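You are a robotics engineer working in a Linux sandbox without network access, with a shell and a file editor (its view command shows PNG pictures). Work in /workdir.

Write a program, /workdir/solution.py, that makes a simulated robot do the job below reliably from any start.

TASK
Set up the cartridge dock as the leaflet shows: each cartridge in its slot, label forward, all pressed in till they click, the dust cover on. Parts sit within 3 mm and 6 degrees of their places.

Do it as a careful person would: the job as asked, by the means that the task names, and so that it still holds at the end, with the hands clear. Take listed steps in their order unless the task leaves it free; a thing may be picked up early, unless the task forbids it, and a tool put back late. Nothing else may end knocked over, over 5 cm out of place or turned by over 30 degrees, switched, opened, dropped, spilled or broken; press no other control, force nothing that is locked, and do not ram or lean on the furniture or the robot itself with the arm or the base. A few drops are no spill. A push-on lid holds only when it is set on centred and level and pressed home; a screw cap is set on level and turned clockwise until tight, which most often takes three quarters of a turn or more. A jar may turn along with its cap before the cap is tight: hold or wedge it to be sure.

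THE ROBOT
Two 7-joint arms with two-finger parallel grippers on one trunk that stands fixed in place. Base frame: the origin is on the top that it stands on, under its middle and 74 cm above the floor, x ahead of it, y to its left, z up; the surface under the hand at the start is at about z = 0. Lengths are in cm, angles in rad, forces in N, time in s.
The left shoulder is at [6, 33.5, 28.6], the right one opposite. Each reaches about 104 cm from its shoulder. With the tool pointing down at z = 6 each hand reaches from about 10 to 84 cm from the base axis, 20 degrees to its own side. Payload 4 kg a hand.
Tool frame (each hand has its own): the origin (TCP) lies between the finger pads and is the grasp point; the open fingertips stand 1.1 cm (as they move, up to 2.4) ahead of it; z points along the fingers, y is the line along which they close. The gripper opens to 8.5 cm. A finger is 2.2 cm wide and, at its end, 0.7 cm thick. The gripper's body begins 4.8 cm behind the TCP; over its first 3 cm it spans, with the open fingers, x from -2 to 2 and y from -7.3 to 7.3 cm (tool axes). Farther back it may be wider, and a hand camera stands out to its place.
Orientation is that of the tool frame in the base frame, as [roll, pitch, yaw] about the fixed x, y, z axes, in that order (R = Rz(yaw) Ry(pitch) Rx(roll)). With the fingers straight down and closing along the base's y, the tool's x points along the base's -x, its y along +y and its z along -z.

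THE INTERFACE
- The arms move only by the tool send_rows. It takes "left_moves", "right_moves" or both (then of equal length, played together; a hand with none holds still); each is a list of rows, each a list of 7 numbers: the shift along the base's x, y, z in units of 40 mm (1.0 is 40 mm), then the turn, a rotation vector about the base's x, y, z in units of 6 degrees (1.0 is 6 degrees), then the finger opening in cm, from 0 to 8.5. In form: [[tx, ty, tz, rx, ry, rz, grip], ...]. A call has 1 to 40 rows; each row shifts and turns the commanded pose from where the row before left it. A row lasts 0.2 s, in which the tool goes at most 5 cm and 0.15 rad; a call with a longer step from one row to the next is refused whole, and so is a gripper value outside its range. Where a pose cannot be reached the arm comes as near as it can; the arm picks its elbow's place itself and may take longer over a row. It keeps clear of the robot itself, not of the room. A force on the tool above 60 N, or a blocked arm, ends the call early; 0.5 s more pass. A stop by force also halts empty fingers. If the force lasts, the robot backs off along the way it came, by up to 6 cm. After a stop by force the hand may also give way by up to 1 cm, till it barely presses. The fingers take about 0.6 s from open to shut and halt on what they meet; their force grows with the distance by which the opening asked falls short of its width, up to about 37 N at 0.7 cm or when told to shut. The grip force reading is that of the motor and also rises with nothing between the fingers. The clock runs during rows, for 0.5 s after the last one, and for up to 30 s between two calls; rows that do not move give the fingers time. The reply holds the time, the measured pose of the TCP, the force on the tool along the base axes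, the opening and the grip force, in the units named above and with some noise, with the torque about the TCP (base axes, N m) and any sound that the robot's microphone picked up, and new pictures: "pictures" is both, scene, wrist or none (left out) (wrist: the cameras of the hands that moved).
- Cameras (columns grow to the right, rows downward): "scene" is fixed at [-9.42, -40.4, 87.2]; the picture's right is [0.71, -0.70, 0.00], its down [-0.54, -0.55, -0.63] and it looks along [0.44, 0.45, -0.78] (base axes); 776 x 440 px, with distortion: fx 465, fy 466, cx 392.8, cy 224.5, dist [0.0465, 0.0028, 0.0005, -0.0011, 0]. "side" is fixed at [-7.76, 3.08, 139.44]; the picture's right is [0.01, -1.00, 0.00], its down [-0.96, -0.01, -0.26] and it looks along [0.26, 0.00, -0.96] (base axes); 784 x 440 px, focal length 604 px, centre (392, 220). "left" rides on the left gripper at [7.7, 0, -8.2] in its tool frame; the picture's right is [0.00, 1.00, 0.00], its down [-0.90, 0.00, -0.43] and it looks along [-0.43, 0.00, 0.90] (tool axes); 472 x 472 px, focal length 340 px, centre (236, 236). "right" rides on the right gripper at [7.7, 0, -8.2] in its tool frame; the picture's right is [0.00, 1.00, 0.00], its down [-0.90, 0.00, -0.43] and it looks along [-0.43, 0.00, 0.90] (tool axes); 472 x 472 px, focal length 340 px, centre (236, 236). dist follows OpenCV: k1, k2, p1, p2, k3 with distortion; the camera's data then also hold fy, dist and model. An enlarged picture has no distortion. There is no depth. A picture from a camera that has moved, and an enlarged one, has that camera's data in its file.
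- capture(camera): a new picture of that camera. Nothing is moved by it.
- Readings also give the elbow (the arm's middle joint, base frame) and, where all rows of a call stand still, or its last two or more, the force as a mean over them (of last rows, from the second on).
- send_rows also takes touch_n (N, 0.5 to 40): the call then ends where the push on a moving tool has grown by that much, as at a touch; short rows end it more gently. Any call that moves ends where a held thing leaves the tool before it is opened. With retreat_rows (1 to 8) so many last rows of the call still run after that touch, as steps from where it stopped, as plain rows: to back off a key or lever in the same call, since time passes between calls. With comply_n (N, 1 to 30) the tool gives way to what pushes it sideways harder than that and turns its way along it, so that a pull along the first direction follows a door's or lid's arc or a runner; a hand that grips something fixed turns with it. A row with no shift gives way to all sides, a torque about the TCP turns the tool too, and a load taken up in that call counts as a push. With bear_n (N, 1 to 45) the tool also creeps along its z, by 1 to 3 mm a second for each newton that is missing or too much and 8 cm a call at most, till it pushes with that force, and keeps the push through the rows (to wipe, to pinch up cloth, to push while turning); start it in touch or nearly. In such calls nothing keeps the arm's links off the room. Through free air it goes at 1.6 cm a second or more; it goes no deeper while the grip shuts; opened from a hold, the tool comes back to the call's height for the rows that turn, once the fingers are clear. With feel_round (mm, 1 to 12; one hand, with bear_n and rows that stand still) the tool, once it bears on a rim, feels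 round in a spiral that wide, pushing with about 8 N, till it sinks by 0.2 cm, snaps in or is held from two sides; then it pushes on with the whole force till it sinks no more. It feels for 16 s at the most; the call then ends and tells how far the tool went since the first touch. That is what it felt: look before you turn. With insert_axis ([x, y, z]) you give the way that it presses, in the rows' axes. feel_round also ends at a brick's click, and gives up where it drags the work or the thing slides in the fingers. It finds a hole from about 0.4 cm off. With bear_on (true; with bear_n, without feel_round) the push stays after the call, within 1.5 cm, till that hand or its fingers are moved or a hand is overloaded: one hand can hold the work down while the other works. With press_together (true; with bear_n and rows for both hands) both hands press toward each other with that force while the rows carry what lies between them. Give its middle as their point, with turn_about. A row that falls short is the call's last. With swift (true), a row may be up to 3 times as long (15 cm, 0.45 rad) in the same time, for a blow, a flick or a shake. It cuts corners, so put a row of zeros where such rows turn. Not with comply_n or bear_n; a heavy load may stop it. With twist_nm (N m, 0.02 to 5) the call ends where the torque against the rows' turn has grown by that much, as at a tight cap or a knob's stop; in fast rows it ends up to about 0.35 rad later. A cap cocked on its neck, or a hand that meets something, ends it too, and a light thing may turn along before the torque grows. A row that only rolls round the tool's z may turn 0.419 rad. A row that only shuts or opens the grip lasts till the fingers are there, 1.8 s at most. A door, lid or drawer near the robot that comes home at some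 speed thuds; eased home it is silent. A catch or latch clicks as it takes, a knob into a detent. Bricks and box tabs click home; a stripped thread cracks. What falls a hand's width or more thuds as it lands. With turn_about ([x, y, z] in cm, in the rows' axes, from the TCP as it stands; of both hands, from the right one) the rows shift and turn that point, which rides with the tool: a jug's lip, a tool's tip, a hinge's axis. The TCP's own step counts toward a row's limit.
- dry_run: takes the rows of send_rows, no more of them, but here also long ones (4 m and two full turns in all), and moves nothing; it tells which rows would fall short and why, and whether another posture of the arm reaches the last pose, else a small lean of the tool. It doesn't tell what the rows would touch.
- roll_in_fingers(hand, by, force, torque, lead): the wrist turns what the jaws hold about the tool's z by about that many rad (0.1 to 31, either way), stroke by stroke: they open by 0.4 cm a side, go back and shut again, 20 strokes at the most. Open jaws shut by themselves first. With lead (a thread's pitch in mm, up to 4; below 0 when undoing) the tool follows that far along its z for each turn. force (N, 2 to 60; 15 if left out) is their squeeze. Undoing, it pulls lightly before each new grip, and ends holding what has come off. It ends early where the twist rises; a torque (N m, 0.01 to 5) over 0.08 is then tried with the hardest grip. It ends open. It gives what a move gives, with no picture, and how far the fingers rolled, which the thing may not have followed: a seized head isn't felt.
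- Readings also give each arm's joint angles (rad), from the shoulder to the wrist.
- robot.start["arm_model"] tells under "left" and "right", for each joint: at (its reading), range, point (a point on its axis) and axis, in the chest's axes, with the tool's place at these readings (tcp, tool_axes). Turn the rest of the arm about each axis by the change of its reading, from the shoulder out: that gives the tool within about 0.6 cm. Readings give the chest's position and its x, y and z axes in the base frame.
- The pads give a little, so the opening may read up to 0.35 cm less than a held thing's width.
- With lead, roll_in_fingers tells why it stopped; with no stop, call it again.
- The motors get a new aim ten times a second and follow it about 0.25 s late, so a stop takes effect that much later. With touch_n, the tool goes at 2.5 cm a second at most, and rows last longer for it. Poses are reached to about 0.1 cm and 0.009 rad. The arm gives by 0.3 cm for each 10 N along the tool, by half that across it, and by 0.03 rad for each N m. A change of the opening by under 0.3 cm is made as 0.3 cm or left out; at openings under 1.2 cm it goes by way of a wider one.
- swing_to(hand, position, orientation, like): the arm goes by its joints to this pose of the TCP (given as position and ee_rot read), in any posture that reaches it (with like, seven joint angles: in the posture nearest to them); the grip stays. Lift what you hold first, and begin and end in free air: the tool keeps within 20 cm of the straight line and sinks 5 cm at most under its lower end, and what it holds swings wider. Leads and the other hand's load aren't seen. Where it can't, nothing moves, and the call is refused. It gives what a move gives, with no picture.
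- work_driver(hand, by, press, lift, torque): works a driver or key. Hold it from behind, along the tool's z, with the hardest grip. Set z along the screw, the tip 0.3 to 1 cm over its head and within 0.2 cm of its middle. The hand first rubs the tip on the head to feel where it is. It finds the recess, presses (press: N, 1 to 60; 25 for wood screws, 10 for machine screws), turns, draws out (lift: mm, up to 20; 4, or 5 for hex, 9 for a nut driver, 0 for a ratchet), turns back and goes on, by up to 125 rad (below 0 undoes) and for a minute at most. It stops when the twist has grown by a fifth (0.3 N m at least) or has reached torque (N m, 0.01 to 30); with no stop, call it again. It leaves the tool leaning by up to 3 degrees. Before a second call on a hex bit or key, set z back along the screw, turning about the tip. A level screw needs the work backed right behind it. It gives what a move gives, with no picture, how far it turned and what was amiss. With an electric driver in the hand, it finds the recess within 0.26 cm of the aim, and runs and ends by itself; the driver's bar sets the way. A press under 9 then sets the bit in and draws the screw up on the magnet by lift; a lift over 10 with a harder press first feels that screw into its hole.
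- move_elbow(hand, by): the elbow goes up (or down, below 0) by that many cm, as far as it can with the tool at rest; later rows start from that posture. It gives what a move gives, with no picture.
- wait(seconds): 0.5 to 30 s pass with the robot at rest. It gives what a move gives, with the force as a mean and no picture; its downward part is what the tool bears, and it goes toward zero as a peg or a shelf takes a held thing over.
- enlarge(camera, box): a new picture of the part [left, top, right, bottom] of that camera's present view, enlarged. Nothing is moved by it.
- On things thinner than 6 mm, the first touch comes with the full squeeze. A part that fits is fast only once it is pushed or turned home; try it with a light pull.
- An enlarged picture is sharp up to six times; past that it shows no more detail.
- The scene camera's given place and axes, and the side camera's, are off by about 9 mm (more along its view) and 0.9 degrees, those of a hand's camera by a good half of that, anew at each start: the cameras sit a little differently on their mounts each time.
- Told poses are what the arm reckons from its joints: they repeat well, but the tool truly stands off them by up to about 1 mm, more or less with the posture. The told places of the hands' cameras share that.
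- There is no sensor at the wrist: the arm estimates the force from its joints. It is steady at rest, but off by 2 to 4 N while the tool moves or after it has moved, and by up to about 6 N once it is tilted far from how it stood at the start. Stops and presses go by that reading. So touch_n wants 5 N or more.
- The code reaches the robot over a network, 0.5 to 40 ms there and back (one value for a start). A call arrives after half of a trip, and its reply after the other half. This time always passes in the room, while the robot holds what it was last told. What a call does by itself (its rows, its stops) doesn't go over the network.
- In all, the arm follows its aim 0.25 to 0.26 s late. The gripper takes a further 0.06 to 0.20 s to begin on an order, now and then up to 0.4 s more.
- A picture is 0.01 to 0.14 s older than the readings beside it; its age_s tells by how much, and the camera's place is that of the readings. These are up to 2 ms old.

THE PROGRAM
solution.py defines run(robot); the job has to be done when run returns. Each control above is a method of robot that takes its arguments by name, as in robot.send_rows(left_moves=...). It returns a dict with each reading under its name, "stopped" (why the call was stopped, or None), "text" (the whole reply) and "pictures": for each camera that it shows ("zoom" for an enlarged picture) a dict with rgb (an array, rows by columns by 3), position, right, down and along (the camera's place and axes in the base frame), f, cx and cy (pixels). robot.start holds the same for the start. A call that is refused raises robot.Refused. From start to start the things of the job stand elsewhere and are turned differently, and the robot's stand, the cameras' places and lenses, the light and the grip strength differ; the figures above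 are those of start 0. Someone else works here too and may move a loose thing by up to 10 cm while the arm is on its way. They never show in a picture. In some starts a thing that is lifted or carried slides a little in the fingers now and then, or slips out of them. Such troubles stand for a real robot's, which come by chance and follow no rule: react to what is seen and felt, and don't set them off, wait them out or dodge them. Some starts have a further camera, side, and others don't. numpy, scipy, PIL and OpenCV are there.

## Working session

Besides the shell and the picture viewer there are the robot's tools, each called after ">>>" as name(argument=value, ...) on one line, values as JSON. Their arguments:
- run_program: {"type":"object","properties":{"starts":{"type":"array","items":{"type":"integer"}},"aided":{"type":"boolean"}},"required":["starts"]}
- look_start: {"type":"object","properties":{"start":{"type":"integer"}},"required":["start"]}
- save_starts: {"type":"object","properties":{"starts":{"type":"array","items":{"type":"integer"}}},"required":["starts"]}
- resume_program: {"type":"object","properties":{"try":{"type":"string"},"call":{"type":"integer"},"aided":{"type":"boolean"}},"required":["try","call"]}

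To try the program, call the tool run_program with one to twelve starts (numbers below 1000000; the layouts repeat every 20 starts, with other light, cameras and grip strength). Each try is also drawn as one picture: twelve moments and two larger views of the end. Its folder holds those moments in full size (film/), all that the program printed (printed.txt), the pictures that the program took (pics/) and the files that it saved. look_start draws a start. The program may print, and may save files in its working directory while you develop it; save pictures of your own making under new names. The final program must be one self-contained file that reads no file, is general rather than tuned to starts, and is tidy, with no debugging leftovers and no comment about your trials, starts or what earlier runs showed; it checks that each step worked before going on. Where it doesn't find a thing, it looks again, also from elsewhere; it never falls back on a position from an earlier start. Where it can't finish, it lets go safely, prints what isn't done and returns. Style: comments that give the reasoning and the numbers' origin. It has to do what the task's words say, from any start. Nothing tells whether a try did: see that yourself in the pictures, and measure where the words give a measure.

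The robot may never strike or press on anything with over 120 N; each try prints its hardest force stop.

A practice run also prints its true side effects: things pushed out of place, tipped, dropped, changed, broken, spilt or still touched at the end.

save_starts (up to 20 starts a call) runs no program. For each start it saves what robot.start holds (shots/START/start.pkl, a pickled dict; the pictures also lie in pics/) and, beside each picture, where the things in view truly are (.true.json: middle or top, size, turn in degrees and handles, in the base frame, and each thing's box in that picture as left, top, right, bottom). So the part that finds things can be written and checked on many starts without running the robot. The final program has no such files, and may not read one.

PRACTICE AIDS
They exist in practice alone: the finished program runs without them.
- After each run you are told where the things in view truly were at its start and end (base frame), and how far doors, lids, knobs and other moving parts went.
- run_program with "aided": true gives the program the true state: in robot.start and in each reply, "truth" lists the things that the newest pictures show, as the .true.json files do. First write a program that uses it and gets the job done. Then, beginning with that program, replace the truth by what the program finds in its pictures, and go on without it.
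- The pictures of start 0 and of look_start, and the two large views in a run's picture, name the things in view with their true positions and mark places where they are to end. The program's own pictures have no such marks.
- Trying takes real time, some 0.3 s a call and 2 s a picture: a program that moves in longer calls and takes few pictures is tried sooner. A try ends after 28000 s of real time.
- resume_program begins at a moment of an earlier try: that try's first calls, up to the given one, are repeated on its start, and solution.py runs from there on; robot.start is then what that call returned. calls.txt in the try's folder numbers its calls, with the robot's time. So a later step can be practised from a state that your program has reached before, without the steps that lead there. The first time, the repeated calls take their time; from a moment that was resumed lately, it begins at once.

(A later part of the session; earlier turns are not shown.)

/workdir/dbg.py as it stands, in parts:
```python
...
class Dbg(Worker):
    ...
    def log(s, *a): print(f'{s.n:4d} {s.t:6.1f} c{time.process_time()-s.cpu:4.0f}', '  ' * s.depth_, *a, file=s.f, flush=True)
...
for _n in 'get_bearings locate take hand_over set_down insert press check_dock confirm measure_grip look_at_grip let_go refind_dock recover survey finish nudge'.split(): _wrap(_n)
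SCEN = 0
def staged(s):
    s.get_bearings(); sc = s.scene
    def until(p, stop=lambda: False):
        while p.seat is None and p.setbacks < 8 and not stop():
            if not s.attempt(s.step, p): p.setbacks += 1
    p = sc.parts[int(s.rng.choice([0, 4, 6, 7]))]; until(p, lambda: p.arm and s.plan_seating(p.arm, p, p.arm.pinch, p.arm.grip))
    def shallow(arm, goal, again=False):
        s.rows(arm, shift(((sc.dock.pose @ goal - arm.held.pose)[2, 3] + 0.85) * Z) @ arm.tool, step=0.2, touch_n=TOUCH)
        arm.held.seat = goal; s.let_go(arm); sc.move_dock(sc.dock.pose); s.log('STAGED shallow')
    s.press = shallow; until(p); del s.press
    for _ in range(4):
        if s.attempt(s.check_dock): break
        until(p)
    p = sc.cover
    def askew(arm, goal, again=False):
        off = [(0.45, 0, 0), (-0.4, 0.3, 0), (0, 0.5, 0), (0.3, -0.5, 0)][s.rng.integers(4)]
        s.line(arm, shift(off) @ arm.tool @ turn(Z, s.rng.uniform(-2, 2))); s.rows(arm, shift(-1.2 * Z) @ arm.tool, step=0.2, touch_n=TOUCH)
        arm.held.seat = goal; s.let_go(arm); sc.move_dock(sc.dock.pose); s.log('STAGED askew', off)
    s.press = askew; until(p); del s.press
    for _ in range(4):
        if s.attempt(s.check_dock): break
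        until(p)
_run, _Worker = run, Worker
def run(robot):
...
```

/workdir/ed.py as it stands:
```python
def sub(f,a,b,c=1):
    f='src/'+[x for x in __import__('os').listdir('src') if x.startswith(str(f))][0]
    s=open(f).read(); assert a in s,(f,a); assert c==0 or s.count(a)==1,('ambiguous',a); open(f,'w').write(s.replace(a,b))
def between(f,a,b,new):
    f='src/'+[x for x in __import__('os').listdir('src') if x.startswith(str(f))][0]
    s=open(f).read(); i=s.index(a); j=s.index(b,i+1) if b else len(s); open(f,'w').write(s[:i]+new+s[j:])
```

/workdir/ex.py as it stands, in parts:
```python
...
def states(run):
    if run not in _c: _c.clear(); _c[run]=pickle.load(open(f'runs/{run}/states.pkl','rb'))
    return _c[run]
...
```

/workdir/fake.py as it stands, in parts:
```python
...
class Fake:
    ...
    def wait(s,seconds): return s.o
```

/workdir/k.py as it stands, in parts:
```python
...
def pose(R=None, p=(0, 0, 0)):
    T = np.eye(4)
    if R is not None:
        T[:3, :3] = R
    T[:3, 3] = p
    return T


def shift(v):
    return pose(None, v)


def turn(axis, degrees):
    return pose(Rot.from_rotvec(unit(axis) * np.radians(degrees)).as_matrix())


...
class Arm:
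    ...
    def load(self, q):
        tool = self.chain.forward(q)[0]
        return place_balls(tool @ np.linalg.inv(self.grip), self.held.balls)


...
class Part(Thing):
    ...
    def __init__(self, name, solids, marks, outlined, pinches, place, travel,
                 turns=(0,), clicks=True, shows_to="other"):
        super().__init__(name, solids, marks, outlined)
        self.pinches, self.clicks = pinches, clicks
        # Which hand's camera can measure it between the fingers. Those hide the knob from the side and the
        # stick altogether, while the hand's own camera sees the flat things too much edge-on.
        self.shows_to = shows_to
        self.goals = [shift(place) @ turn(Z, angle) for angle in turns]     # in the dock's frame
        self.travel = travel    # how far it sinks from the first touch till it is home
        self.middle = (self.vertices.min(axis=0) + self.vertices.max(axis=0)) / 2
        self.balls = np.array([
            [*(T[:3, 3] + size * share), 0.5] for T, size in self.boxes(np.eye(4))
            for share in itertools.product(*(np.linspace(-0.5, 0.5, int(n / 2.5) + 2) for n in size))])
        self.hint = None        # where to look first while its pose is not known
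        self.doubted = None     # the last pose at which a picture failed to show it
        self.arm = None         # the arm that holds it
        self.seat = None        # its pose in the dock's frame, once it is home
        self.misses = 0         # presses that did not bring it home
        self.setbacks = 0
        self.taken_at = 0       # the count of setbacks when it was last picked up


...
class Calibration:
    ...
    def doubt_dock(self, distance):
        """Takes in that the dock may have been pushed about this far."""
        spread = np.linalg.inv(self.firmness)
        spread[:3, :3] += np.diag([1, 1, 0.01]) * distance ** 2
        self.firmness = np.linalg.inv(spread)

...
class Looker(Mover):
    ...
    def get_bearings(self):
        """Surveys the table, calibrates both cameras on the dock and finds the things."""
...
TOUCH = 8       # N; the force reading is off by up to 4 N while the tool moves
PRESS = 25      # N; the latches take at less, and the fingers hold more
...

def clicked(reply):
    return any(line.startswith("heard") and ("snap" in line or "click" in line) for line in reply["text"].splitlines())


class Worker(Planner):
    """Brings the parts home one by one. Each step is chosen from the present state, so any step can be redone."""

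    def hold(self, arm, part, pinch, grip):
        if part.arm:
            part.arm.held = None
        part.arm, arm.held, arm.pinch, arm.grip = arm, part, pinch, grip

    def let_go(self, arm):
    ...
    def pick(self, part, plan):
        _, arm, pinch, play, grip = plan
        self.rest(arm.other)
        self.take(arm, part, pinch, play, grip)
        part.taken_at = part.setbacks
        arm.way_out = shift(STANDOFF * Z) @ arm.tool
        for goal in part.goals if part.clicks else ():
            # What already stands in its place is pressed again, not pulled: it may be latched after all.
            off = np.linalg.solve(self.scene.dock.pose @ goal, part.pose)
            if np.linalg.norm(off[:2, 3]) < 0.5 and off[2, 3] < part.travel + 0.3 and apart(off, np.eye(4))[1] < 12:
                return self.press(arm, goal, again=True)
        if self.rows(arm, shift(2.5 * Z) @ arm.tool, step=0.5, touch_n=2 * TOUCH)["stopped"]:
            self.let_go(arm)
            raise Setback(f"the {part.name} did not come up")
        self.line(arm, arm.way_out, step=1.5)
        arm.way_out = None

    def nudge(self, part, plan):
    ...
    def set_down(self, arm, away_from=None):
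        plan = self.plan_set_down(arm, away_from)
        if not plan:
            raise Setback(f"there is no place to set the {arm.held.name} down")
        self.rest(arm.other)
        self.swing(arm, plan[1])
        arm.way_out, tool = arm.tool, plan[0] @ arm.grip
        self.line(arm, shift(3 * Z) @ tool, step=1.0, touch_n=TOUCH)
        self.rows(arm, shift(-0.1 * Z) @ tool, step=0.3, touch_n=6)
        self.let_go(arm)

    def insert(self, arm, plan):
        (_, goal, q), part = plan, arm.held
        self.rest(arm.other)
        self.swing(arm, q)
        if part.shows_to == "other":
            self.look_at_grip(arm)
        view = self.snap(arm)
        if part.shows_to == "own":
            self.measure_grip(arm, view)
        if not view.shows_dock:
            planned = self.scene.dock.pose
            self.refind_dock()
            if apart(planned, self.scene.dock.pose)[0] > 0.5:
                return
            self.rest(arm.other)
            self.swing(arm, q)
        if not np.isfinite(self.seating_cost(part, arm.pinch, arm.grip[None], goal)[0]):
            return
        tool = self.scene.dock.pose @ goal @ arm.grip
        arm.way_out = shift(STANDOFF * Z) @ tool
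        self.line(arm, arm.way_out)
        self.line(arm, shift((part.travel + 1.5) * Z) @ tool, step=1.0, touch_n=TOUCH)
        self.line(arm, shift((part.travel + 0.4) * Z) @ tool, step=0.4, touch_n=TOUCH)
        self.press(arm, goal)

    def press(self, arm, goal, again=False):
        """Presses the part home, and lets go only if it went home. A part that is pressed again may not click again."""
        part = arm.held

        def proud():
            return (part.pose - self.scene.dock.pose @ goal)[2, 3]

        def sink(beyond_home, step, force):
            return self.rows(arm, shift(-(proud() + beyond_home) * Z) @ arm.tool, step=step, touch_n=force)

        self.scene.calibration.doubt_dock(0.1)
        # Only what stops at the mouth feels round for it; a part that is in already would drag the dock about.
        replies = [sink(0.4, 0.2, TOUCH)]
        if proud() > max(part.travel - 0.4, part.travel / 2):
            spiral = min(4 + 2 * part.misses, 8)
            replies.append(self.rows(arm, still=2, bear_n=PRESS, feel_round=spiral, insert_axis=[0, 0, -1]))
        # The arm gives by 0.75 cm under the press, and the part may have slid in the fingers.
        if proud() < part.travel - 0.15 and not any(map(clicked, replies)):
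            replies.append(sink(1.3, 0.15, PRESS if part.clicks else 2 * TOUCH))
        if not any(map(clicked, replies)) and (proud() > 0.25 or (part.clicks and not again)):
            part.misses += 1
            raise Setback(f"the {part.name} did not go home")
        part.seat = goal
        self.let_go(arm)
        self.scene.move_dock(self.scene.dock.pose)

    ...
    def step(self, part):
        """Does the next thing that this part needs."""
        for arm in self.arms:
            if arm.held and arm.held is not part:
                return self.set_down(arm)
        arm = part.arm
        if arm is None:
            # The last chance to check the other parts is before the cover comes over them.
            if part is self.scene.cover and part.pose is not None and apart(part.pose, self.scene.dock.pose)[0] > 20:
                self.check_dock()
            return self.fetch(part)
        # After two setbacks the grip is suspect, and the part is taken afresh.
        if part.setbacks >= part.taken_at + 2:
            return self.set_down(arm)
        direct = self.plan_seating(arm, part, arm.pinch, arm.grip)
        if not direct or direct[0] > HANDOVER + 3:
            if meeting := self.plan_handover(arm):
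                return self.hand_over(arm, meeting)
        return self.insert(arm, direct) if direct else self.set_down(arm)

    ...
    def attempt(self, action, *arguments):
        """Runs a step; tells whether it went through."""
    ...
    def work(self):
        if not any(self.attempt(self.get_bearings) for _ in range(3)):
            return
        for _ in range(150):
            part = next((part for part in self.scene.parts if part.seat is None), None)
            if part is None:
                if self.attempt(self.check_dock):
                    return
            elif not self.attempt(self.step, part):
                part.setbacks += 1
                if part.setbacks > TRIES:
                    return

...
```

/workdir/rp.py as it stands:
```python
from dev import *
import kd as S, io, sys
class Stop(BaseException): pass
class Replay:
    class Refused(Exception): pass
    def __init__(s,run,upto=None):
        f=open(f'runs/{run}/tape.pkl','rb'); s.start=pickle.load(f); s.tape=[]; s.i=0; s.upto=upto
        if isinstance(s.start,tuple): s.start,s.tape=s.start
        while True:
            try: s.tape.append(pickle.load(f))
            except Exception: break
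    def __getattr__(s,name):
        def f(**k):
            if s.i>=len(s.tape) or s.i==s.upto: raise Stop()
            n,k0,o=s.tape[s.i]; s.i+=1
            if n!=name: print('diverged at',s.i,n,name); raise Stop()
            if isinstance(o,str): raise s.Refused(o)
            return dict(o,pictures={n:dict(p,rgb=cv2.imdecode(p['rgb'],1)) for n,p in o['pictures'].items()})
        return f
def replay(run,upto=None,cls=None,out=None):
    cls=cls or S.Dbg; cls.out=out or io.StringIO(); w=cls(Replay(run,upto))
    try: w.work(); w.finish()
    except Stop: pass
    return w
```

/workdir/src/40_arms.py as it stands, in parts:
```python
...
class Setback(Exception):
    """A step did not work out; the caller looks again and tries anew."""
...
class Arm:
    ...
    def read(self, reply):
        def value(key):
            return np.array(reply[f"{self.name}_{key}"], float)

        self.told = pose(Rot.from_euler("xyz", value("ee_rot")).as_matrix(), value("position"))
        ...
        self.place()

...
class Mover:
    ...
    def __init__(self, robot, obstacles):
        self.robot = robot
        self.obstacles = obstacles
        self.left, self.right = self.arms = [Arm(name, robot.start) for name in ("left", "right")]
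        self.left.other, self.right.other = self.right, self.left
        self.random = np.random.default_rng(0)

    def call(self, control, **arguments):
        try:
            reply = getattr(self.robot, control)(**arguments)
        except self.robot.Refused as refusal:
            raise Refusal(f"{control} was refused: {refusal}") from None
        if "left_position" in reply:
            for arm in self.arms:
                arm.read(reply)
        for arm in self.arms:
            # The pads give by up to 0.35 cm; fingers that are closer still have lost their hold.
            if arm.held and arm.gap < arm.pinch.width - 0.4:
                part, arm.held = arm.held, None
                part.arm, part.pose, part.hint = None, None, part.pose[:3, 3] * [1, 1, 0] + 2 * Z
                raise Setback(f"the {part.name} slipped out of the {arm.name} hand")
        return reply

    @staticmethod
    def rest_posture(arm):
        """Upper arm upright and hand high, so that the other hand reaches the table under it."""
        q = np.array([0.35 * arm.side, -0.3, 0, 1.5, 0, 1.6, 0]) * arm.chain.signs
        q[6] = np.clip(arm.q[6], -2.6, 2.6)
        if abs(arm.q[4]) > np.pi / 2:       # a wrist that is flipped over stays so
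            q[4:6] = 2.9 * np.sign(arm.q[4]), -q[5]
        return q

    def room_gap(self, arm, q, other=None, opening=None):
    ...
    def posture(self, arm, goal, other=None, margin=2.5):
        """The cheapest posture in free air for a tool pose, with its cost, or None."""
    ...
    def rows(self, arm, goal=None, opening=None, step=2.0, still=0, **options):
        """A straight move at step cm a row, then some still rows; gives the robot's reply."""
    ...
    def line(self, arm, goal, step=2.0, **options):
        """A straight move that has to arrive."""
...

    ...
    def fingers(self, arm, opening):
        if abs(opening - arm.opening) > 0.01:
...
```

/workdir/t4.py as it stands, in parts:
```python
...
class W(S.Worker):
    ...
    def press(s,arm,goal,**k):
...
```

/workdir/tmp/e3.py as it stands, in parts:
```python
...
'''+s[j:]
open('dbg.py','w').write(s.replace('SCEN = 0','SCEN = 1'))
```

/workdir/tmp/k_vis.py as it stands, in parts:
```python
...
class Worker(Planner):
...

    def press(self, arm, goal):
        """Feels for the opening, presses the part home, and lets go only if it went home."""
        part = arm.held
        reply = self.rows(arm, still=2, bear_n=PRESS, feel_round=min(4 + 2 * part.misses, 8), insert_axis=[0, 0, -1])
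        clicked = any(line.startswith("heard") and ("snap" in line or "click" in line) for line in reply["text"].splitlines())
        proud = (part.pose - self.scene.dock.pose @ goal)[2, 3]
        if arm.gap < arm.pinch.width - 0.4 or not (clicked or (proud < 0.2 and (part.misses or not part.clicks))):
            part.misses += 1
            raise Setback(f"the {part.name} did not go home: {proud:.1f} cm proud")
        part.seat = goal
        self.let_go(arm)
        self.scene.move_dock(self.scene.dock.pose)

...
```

View /workdir/runs/026_start2419/film.png

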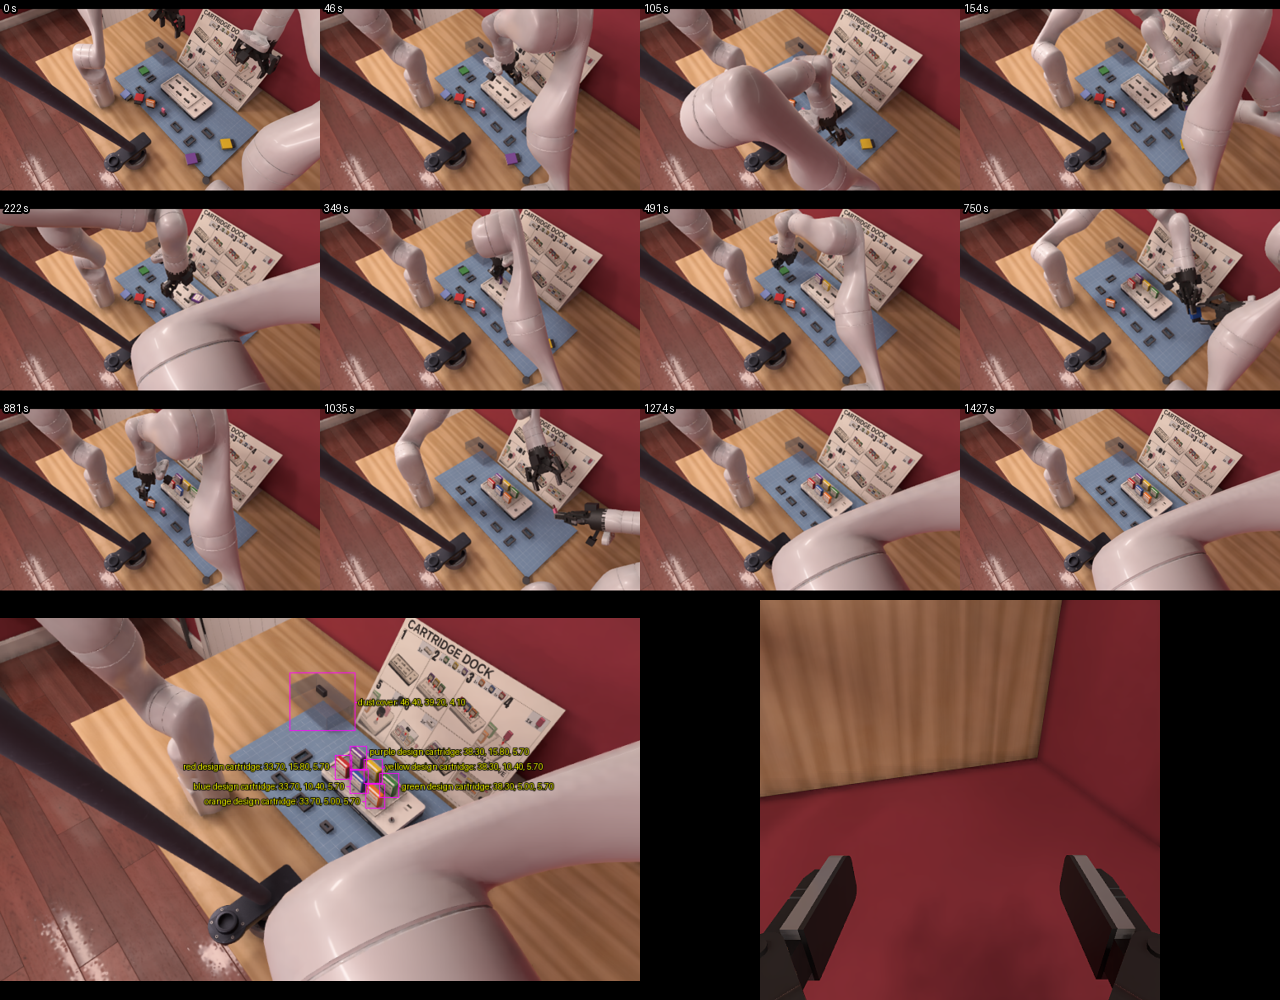

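```bash
cd /workdir && python - <<'EOF'
L=[l.split() for l in open('runs/026_start2419/calls.txt')]
out=[];prev=None
for l in L[535:740]:
    k=l[3][:4] if len(l)<5 else ' '.join(l[3:])
    if k=='wait' : continue
    if k==prev and k=='swin': continue
    out.append(f"{l[0]}:{k}"); prev=k
print(' '.join(out))
import glob,json,os,numpy as np
fs=sorted(glob.glob('runs/026_start2419/pics/*.json'),key=lambda f:int(os.path.basename(f).split('_')[0]))
print(len(fs), sum(l[3]=='capture' for l in L))
caps=[l[0] for l in L if l[3]=='capture']
for f,c in list(zip(fs[::-1],caps[::-1]))[::-1]:
    if 520<int(c)<790:
        j=json.load(open(f)); print(c,os.path.basename(f)[:-5],np.round(j['position']).astype(int).tolist(),end=' | ')
EOF
```

```text
536:send 537:send 538:swin 544:capt 545:swin 548:capt 549:send 550:send 551:send 552:send 553:send 554:send 555:send 556:swin 559:capt 560:swin 562:capt 563:swin 565:capt 566:swin 569:send 571:capt 572:send 574:capt 575:send 576:send 577:send 578:send 579:send 580:swin 586:capt 587:swin 589:capt 590:swin 592:capt 593:swin 595:capt 596:swin 598:capt 599:swin 602:capt 603:swin 606:send 608:capt 609:send 611:capt 612:send 613:send 614:send 615:send 616:send 617:swin 623:send 625:capt 626:send 628:capt 629:send 630:send 631:send 632:send 633:send 634:swin 639:capt 640:send 641:send 642:send 643:send 644:send 646:send 647:swin 653:send 655:capt 656:swin 658:capt 659:swin 661:capt 662:swin 664:capt 665:swin 667:capt 668:swin 670:capt 671:swin 674:send 676:capt 677:send 679:capt 680:send 681:send 682:send 683:send 685:send 686:swin 690:capt 691:swin 693:capt 694:swin 696:capt 697:swin 701:send 703:capt 704:swin 706:capt 707:swin 709:capt 710:swin 712:capt 713:swin 716:capt 717:swin 719:capt 720:swin 722:capt 723:swin 725:capt 726:swin 729:capt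 730:swin 732:capt 733:swin 736:capt 738:swin 740:capt
167 163
523 573_left [27, 21, 25] | 529 580_right [24, 8, 22] | 532 583_right [24, 8, 18] | 544 595_left [46, 17, 26] | 548 599_right [34, -3, 24] | 559 611_left [31, 8, 25] | 562 614_left [22, -1, 25] | 565 617_left [13, 8, 25] | 571 623_right [22, 0, 21] | 574 626_right [22, 0, 17] | 586 638_left [37, 14, 31] | 589 641_left [18, 14, 31] | 592 645_left [18, -4, 31] | 595 648_left [22, -2, 24] | 598 651_left [38, 5, 24] | 602 655_left [29, 15, 24] | 608 661_right [24, 6, 23] | 611 664_right [27, 6, 20] | 625 679_left [50, -1, 22] | 628 682_left [49, -5, 20] | 639 693_left [39, -9, 25] | 655 709_right [48, -11, 31] | 658 712_right [30, 8, 31] | 661 716_right [48, 8, 31] | 664 719_right [46, 5, 27] | 667 722_right [33, 5, 27] | 670 725_right [46, -8, 27] | 676 731_left [32, -2, 25] | 679 734_left [32, -2, 20] | 690 745_right [49, -11, 31] | 693 748_right [30, 7, 31] | 696 751_right [49, 7, 31] | 703 759_left [24, 41, 37] | 706 762_left [37, 28, 37] | 709 765_left [21, 15, 33] | 712 768_left [23, 10, 33] | 716 772_right [24, -41, 37] | 719 775_right [37, -28, 37] | 722 778_right [24, -15, 37] | 725 781_right [30, -13, 33] | 729 785_left [19, 44, 21] | 732 788_left [10, 54, 21] | 736 793_left [0, 44, 21] | 740 797_left [3, 51, 21] | 743 800_left [19, 44, 21] | 755 812_left [14, 57, 30] | 758 815_left [27, 44, 30] | 761 818_left [1, 44, 30] | 764 821_left [7, 51, 21] | 767 824_left [23, 44, 21] | 772 830_left [7, 51, 21] | 775 833_left [23, 44, 21] | 780 838_left [7, 51, 21] | 783 841_left [23, 44, 21] | 
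```

```bash
cd /workdir && python - <<'EOF'
import cv2,numpy as np
names='626_right 648_left 664_right 679_left 682_left 693_left 719_right 722_right 731_left 734_left 745_right 759_left'.split()
t=[]
for n in names:
    im=cv2.resize(cv2.imread(f'runs/026_start2419/pics/{n}.png'),(350,350)); cv2.putText(im,n,(4,14),0,.5,(0,255,255),1); t.append(im)
cv2.imwrite('tmp/m.png',np.vstack([np.hstack(t[i:i+4]) for i in range(0,12,4)]))
EOF
sed -n '574,582p;638,656p;676,704p' runs/026_start2419/calls.txt | awk '{printf "%s:%s:%s ",$1,$2,substr($4,1,4)}'
```

```text
574:953.8:capt 575:954.6:send 576:956.5:send 577:957.8:send 578:959.3:send 579:960.6:send 580:962.0:swin 581:963.5:wait 582:966.2:swin 638:1057.1:wait 639:1057.1:capt 640:1057.8:send 641:1060.4:send 642:1061.5:send 643:1064.4:send 644:1066.5:send 645:1068.0:wait 646:1069.7:send 647:1070.5:swin 648:1071.7:swin 649:1073.2:wait 650:1077.1:swin 651:1078.3:swin 652:1081.2:swin 653:1082.7:send 654:1083.7:wait 655:1083.7:capt 656:1086.6:swin 676:1117.2:capt 677:1119.6:send 678:1120.6:wait 679:1120.7:capt 680:1121.4:send 681:1123.2:send 682:1124.7:send 683:1126.2:send 684:1127.7:wait 685:1129.1:send 686:1132.1:swin 687:1133.2:swin 688:1136.0:swin 689:1137.0:wait 690:1137.0:capt 691:1139.9:swin 692:1140.9:wait 693:1140.9:capt 694:1143.7:swin 695:1144.7:wait 696:1144.7:capt 697:1147.2:swin 698:1148.9:swin 699:1151.1:swin 700:1154.0:swin 701:1155.5:send 702:1156.5:wait 703:1156.5:capt 704:1160.0:swin 
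```

View /workdir/tmp/m.png

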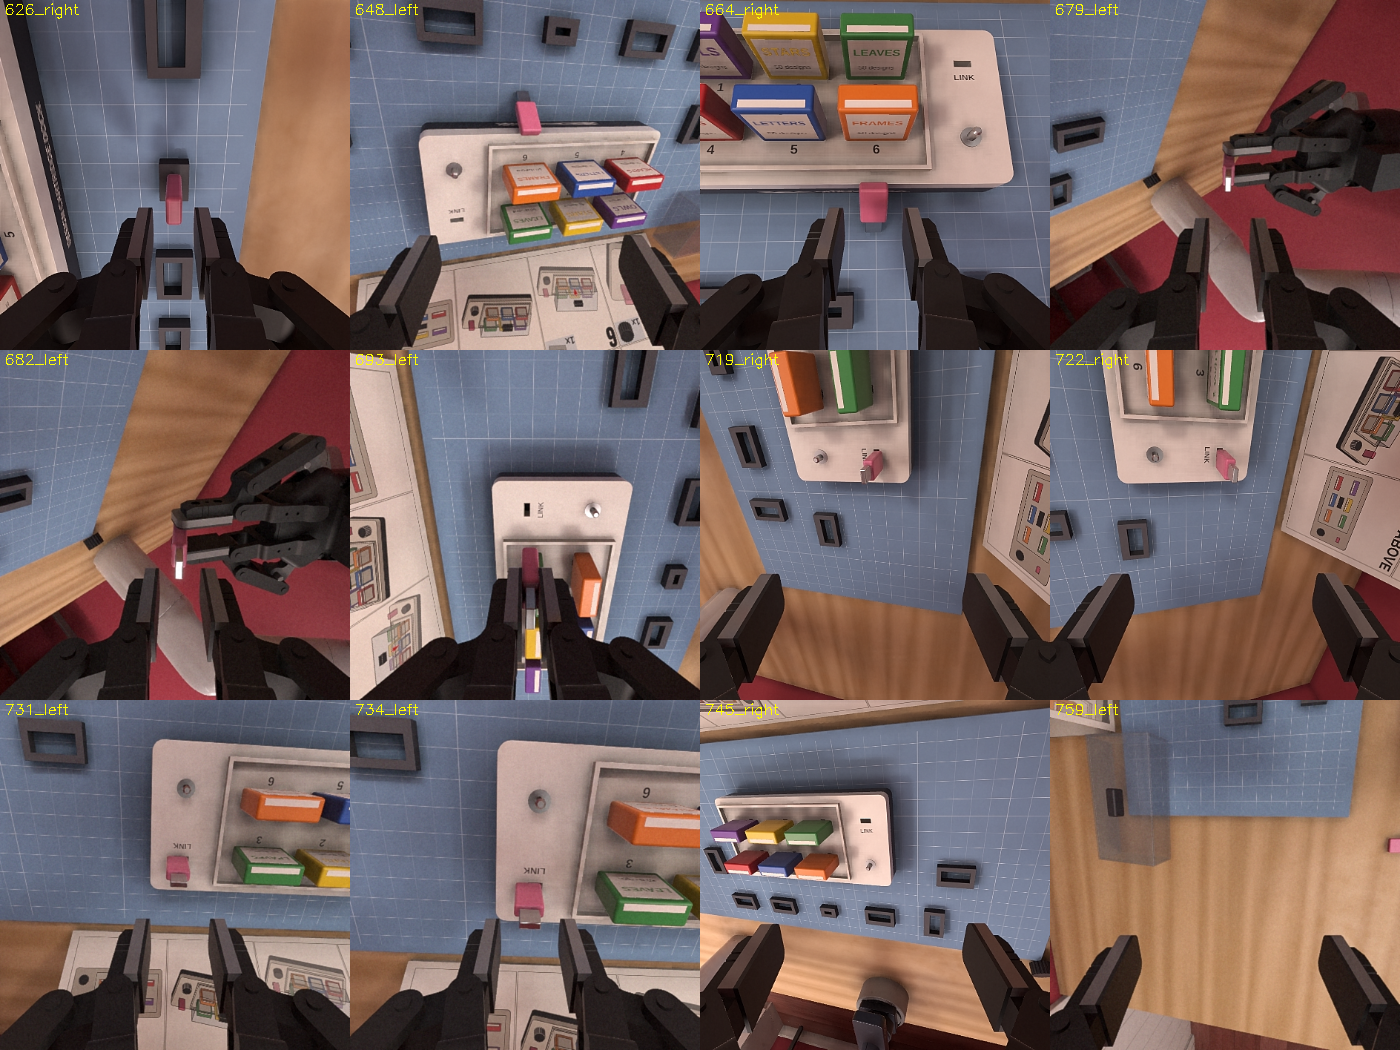

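```bash
cd /workdir && cat ex.py && cat > d26.py <<'EOF'
from ex import *
import k as S
n=0
for f in sorted(glob.glob('runs/*/states.pkl')):
    run=f.split('/')[1]
    for r in states(run)['recs']:
        t=r['truth'].get('link stick')
        if t and r['kind']!='dock' and r.get('name')=='link stick' and abs(t['centre'][2]-3.2)+abs(t['centre'][0]-22)>0.5: print(run,r['n'],r['kind'],len(r['views']),t['centre'],t.get('tilt'))
print(r.keys())
EOF
python d26.py | tail -30
```

```text
# replays a run with its own program and stores the state at chosen steps
import sys,importlib.util,io,pickle,copy,resource
from dev import *
import rp
def module(run):
    sp=importlib.util.spec_from_file_location('old',f'runs/{run}/solution.py'); m=importlib.util.module_from_spec(sp); sp.loader.exec_module(m); return m
def rawview(v): return v.raw
def extract(run,LIM=int(__import__("os").environ.get("LIM",9999))):
    O=module(run); recs=[]; views=[]
    def state(s,kind,vs,**k):
        sc=s.scene
        recs.append(dict(kind=kind,n=s.n,views=[v.id for v in vs],poses={t.name:t.pose for t in sc.things() if t.name!='holder'},holders=[(h.body.size[:2],h.pose) for h in sc.holders],
            seats={p.name:p.seat for p in sc.parts},truth=copy.deepcopy(s.truth),arms={a.name:dict(offset=getattr(a,'offset',np.zeros(3)),zeros=getattr(a,'zeros',np.zeros(7)),mount=a.mount,white=a.white,q=a.q,tool=a.tool,gap=a.gap,grip=a.grip,held=a.held and a.held.name,pinch=a.held and a.held.pinches.index(a.pinch)) for a in s.arms},**k))
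    class D(O.Dbg):
        def snap(s,arm):
            v=super().snap(arm); v.id=len(views); p=s.robot.tape[s.robot.i-1][2]['pictures'][arm.name]
            views.append(dict(p,hand=arm.name,n=s.n,q={a.name:a.q for a in s.arms},T={a.name:a.tool for a in s.arms},gap={a.name:a.gap for a in s.arms})); return v
        def measure_grip(s,arm,view,**k):
            state(s,'grip',[view],part=arm.held.name,hand=arm.name,at_dock=sys._getframe(1).f_code.co_name!='take'); return super().measure_grip(arm,view,**k)
        def call(s,c,**k):
            if s.n>LIM: raise rp.Stop()
            return super().call(c,**k)
        def confirm(s,part,view):
            state(s,'confirm',[view]+list(part.views),part=part.name); return super().confirm(part,view)
        def check_dock(s):
            ins=s.inspect
            def inspect(*a):
                vs=ins(*a); state(s,'dock',vs); return vs
            s.inspect=inspect
            try: return super().check_dock()
            finally: del s.inspect
    D.out=io.StringIO(); w=D(rp.Replay(run)); rv=O.Scene.review
    def review(sc,vs,target=None): state(w,'review',vs,target=target); return rv(sc,vs,target)
    O.Scene.review=review
    import contextlib
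    try:
        with contextlib.redirect_stdout(D.out): O.staged(w) if getattr(O,'SCEN',0) else w.work(); w.finish()
    except rp.Stop: pass
    pickle.dump(dict(start=w.robot.start,recs=recs,views=views),open(f'runs/{run}/states.pkl','wb'))
    print(run,len(recs),w.robot.i,len(w.robot.tape),'MB',resource.getrusage(0).ru_maxrss//1024)
class Bot:
    class Refused(Exception): pass
    def __init__(s,st): s.start=st
_c={}
def states(run):
    if run not in _c: _c.clear(); _c[run]=pickle.load(open(f'runs/{run}/states.pkl','rb'))
    return _c[run]
def restore(S,run,r,ids=None):
    d=states(run); w=S.Worker(Bot(d['start'])); sc=w.scene; P={p.name:p for p in sc.parts}
    for t in [sc.dock,sc.board,sc.leaflet,*sc.parts]: t.pose=r['poses'].get(t.name)
    for p in sc.parts: p.seat=r['seats'][p.name]
    for size,T in r['holders']: h=S.make_holder(size); h.pose=T; sc.holders.append(h)
    for a in w.arms:
        x=r['arms'][a.name]; a.mount,a.white,a.zeros=x['mount'],x['white'],x.get('zeros',np.zeros(7)); a.off_=x['offset']
    V=[]
    for i in r['views'] if ids is None else ids:
        v=d['views'][i]
        for a in w.arms: a.q,a.tool,a.gap=v['q'][a.name],v['T'][a.name],v['gap'][a.name]
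        a=w.left if v['hand']=='left' else w.right; V.append(S.View(dict(v,position=v['position']+a.off_,rgb=cv2.imdecode(v['rgb'],1)),a))
    for a in w.arms:
        x=r['arms'][a.name]; a.q,a.tool,a.gap,a.grip=x['q'],x['tool'],x['gap'],x['grip']; a.told=np.linalg.inv(a.error(a.q))@a.tool
        if x['held']: a.held=P[x['held']]; a.held.arm=a; a.pinch=a.held.pinches[x['pinch']]
    return w,V,P
def tkey(n): return {'knob':'selector knob','dock':'cartridge dock'}.get(n,n.replace(' cartridge',' design cartridge'))
if __name__=='__main__':
    for run in sys.argv[1:]: extract(run)
dict_keys(['kind', 'n', 'views', 'poses', 'holders', 'seats', 'truth', 'arms'])
```

```bash
cd /workdir && cat > d27.py <<'EOF'
import pickle,glob,numpy as np,collections
def load(f):
    with open(f,'rb') as h:
        while True:
            try: yield pickle.load(h)
            except EOFError: return
G=collections.defaultdict(list); seq=[]
for f in sorted(glob.glob('runs/0[12]*/tape.pkl'))[-45:]:
    op={'left':8.5,'right':8.5}; prev={'left':9,'right':9}; pend=None
    for i,x in enumerate(load(f)):
        if i==0 or isinstance(x[2],str): continue
        n,k,o=x
        if 'left_finger_gap' not in o: continue
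        for h in op:
            was=op[h]
            if h+'_moves' in k: op[h]=k[h+'_moves'][-1][6]
            g=o[h+'_finger_gap']
            if op[h]==0 and g<1.2: G['empty' if g<0.4 else 'stick'].append(g)
            if pend==h: seq[-1]+=(g,); pend=None
            if was==0 and op[h]==0 and prev[h]-g>0.3: seq.append((f.split('/')[1][:3],n[:4],prev[h],g)); pend=h
            prev[h]=g
for k,v in G.items(): print(k,len(v),np.percentile(v,[0,1,50,99,100]))
print(seq)
EOF
python d27.py
```

```text
empty 1174 [0. 0. 0. 0. 0.]
stick 433 [0.86 0.86 0.88 0.94 0.94]
[('019', 'swin', 4.19, 0.0, 0.0), ('019', 'swin', 5.61, 0.0, 0.0), ('019', 'swin', 1.6, 0.0, 0.0), ('019', 'swin', 1.6, 0.0, 0.0), ('019', 'swin', 4.2, 0.0, 0.0), ('020', 'send', 2.8, 0.0, 0.0), ('020', 'send', 1.4, 0.0, 0.0), ('020', 'swin', 5.59, 0.0, 0.0), ('020', 'send', 1.61, 0.0, 0.0), ('020', 'swin', 0.87, 0.0, 0.0), ('021', 'swin', 1.4, 0.0, 0.0), ('023', 'swin', 1.6, 0.0, 0.0), ('023', 'swin', 4.2, 0.0, 0.0), ('023', 'send', 4.2, 0.0, 0.0), ('023', 'swin', 4.2, 0.0, 0.0), ('023', 'send', 4.2, 2.76, 0.0), ('023', 'wait', 2.76, 0.0, 0.0), ('024', 'send', 1.39, 0.0, 0.0), ('024', 'send', 1.39, 0.0, 0.0)]
```

```bash
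cd /workdir && cat > e4.py <<'EOF'
from ed import *
sub('00','import contextlib\n','import contextlib\nimport copy\n')
sub(40,'''        self.random = np.random.default_rng(0)
''','''        self.random = np.random.default_rng(0)
        self.snaps = 0      # how often a latch has been heard
''')
between(40,'''        for arm in self.arms:
            # The pads give''','''    @staticmethod
    def rest_posture''','''            sounds = [line for line in reply["text"].splitlines() if line.startswith("heard")]
            self.snaps += any("snap" in line or "click" in line for line in sounds)
        for arm in self.arms:
            # The pads give by up to 0.35 cm; fingers that are closer still have lost their hold.
            if arm.held and arm.gap < arm.pinch.width - 0.4:
                self.note_slip(arm)
        return reply

    def note_slip(self, arm):
        """Empty fingers shut fully. Those that don't have caught the part again, and must not open in mid-air."""
        part = arm.held
        arm.read(self.robot.wait(seconds=1.0))
        if arm.gap > 0.1:
            arm.pinch = copy.copy(arm.pinch)
            arm.pinch.width, part.trust = arm.gap, 0
            raise Setback(f"the {part.name} has shifted in the {arm.name} hand")
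        arm.held, part.arm, part.pose, part.hint = None, None, None, part.pose[:3, 3] * [1, 1, 0] + 2 * Z
        raise Setback(f"the {part.name} slipped out of the {arm.name} hand")

''')
sub(45,'''        self.taken_at = 0       # the count of setbacks when it was last picked up
''','''        self.trust = 0          # how many more setbacks it takes till its grip is given up
        self.snaps = 0          # how often a latch had been heard when it was last lifted
''')
between(90,'''def clicked(reply):''','''class Worker''','')
sub(90,'''        part.taken_at = part.setbacks
''','''        part.trust = 2 if part.shows_to else 1      # a grip that can be measured anew gets a second try
''')
sub(90,'''self.press(arm, goal, again=True)''','''self.press(arm, goal)''')
sub(90,'''        self.line(arm, arm.way_out, step=1.5)
        arm.way_out = None
''','''        part.snaps = self.snaps
        self.line(arm, arm.way_out, step=1.5)
        arm.way_out = None
''')
sub(90,'''        self.line(arm, shift(3 * Z) @ tool, step=1.0, touch_n=TOUCH)
''','''        # A part that has shifted in the fingers may touch the ground early.
        self.rows(arm, shift(3 * Z) @ tool, step=1.0, touch_n=TOUCH)
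''')
between(90,'''    def press(self''','''        def proud''','''    def press(self, arm, goal):
        """Presses the part home, and lets go only if it went home."""
        part, before = arm.held, self.snaps

''')
between(90,'''            return self.rows(arm, shift(-(proud()''','''            part.misses += 1''','''            self.rows(arm, shift(-(proud() + beyond_home) * Z) @ arm.tool, step=step, touch_n=force)

        self.scene.calibration.doubt_dock(0.1)
        sink(0.4, 0.2, TOUCH)
        # Only what stops at the mouth feels round for it; a part that is in already would drag the dock about.
        if proud() > max(part.travel - 0.4, part.travel / 2):
            self.rows(arm, still=2, bear_n=PRESS, feel_round=min(4 + 2 * part.misses, 8), insert_axis=[0, 0, -1])
        # The arm gives by 0.75 cm under the press, and the part may have slid in the fingers.
        if proud() < part.travel - 0.15 and self.snaps == before:
            sink(1.3, 0.15, PRESS if part.clicks else 2 * TOUCH)
        # Without a click, a part is home only if it is down and has either no latch or has clicked before.
        if self.snaps == before and (proud() > 0.25 or (part.clicks and self.snaps == part.snaps)):
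''')
sub(90,'''        # After two setbacks the grip is suspect, and the part is taken afresh.
        if part.setbacks >= part.taken_at + 2:
''','''        if part.trust <= 0:
''')
sub(90,'''                part.setbacks += 1
''','''                part.setbacks, part.trust = part.setbacks + 1, part.trust - 1
''')
s=open('dbg.py').read()
a=s.index('def staged(s):'); b=s.index('_run, _Worker')
open('tmp/staged1.py','w').write(s[a:b])
s=s[:a]+'''def staged(s):
    s.get_bearings(); sc = s.scene
    def until(p, stop=lambda: False):
        p.setbacks = 0
        while p.seat is None and p.setbacks < 7 and not stop():
            if not s.attempt(s.step, p): p.setbacks += 1; p.trust -= 1
    for i in (2, 5): until(sc.parts[i])
    p = sc.parts[6]
    for i in range(12):
        until(p, lambda: p.arm)
        if not p.arm: break
        arm = p.arm
        for _ in range(30):
            at = np.array([s.rng.uniform(22, 39), sc.dock.pose[1, 3] + s.rng.uniform(-15, 4), s.rng.uniform(11, 15)])
            T = shift(at) @ turn(Z, s.rng.uniform(-60, 60)) @ turn(X, s.rng.uniform(-15, 15)) @ pose(arm.tool[:3, :3])
            if (o := s.posture(arm, T, margin=0.5)) and s.attempt(s.swing, arm, o[0]): break
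            if not p.arm: break
        s.log('STAGED drop', at.round(0))
        s.attempt(lambda: (s.rows(arm, opening=arm.gap + 2, still=5), s.rows(arm, opening=0, still=3)))
    until(p)
'''+s[b:]
s=s.replace('SCEN = 0','SCEN = 1'); open('dbg.py','w').write(s)
EOF
PYTHONPATH=. python e4.py && sh mk.sh && sed -n '/def call/,/def note_slip/p' src/40_arms.py && export OMP_NUM_THREADS=1 OPENBLAS_NUM_THREADS=1 && timeout 300 python t4.py 7
```

```text
    def call(self, control, **arguments):
        try:
            reply = getattr(self.robot, control)(**arguments)
        except self.robot.Refused as refusal:
            raise Refusal(f"{control} was refused: {refusal}") from None
        if "left_position" in reply:
            for arm in self.arms:
                arm.read(reply)
            sounds = [line for line in reply["text"].splitlines() if line.startswith("heard")]
            self.snaps += any("snap" in line or "click" in line for line in sounds)
        for arm in self.arms:
            # The pads give by up to 0.35 cm; fingers that are closer still have lost their hold.
            if arm.held and arm.gap < arm.pinch.width - 0.4:
                self.note_slip(arm)
        return reply

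    def note_slip(self, arm):
7 492 cpu 53  |pur l:w4.2 t27 a0.3 r:w1.6 t60 a1.0 ins t0 |yel r:w4.2 t2 a0.5 l:w1.6 t45 a1.0 ins t0 |gre r:w5.6 t1 a0.3 l:w1.6 t52 a0.9 ins t15 |red l:w4.2 t4 a0.5 r:w1.6 t45 a1.0 ins t0 |blu r:w4.2 t14 a0.5 l:w1.6 t52 a1.0 ins t0 |ora r:w1.6 t0 a1.0 ins t0 |lin r:w0.9 t1 a0.9 ins t0 |kno l:w2.7 t16 a0.6 ins t15 |dus l:w1.4 t0 a0.7 ins t0
```

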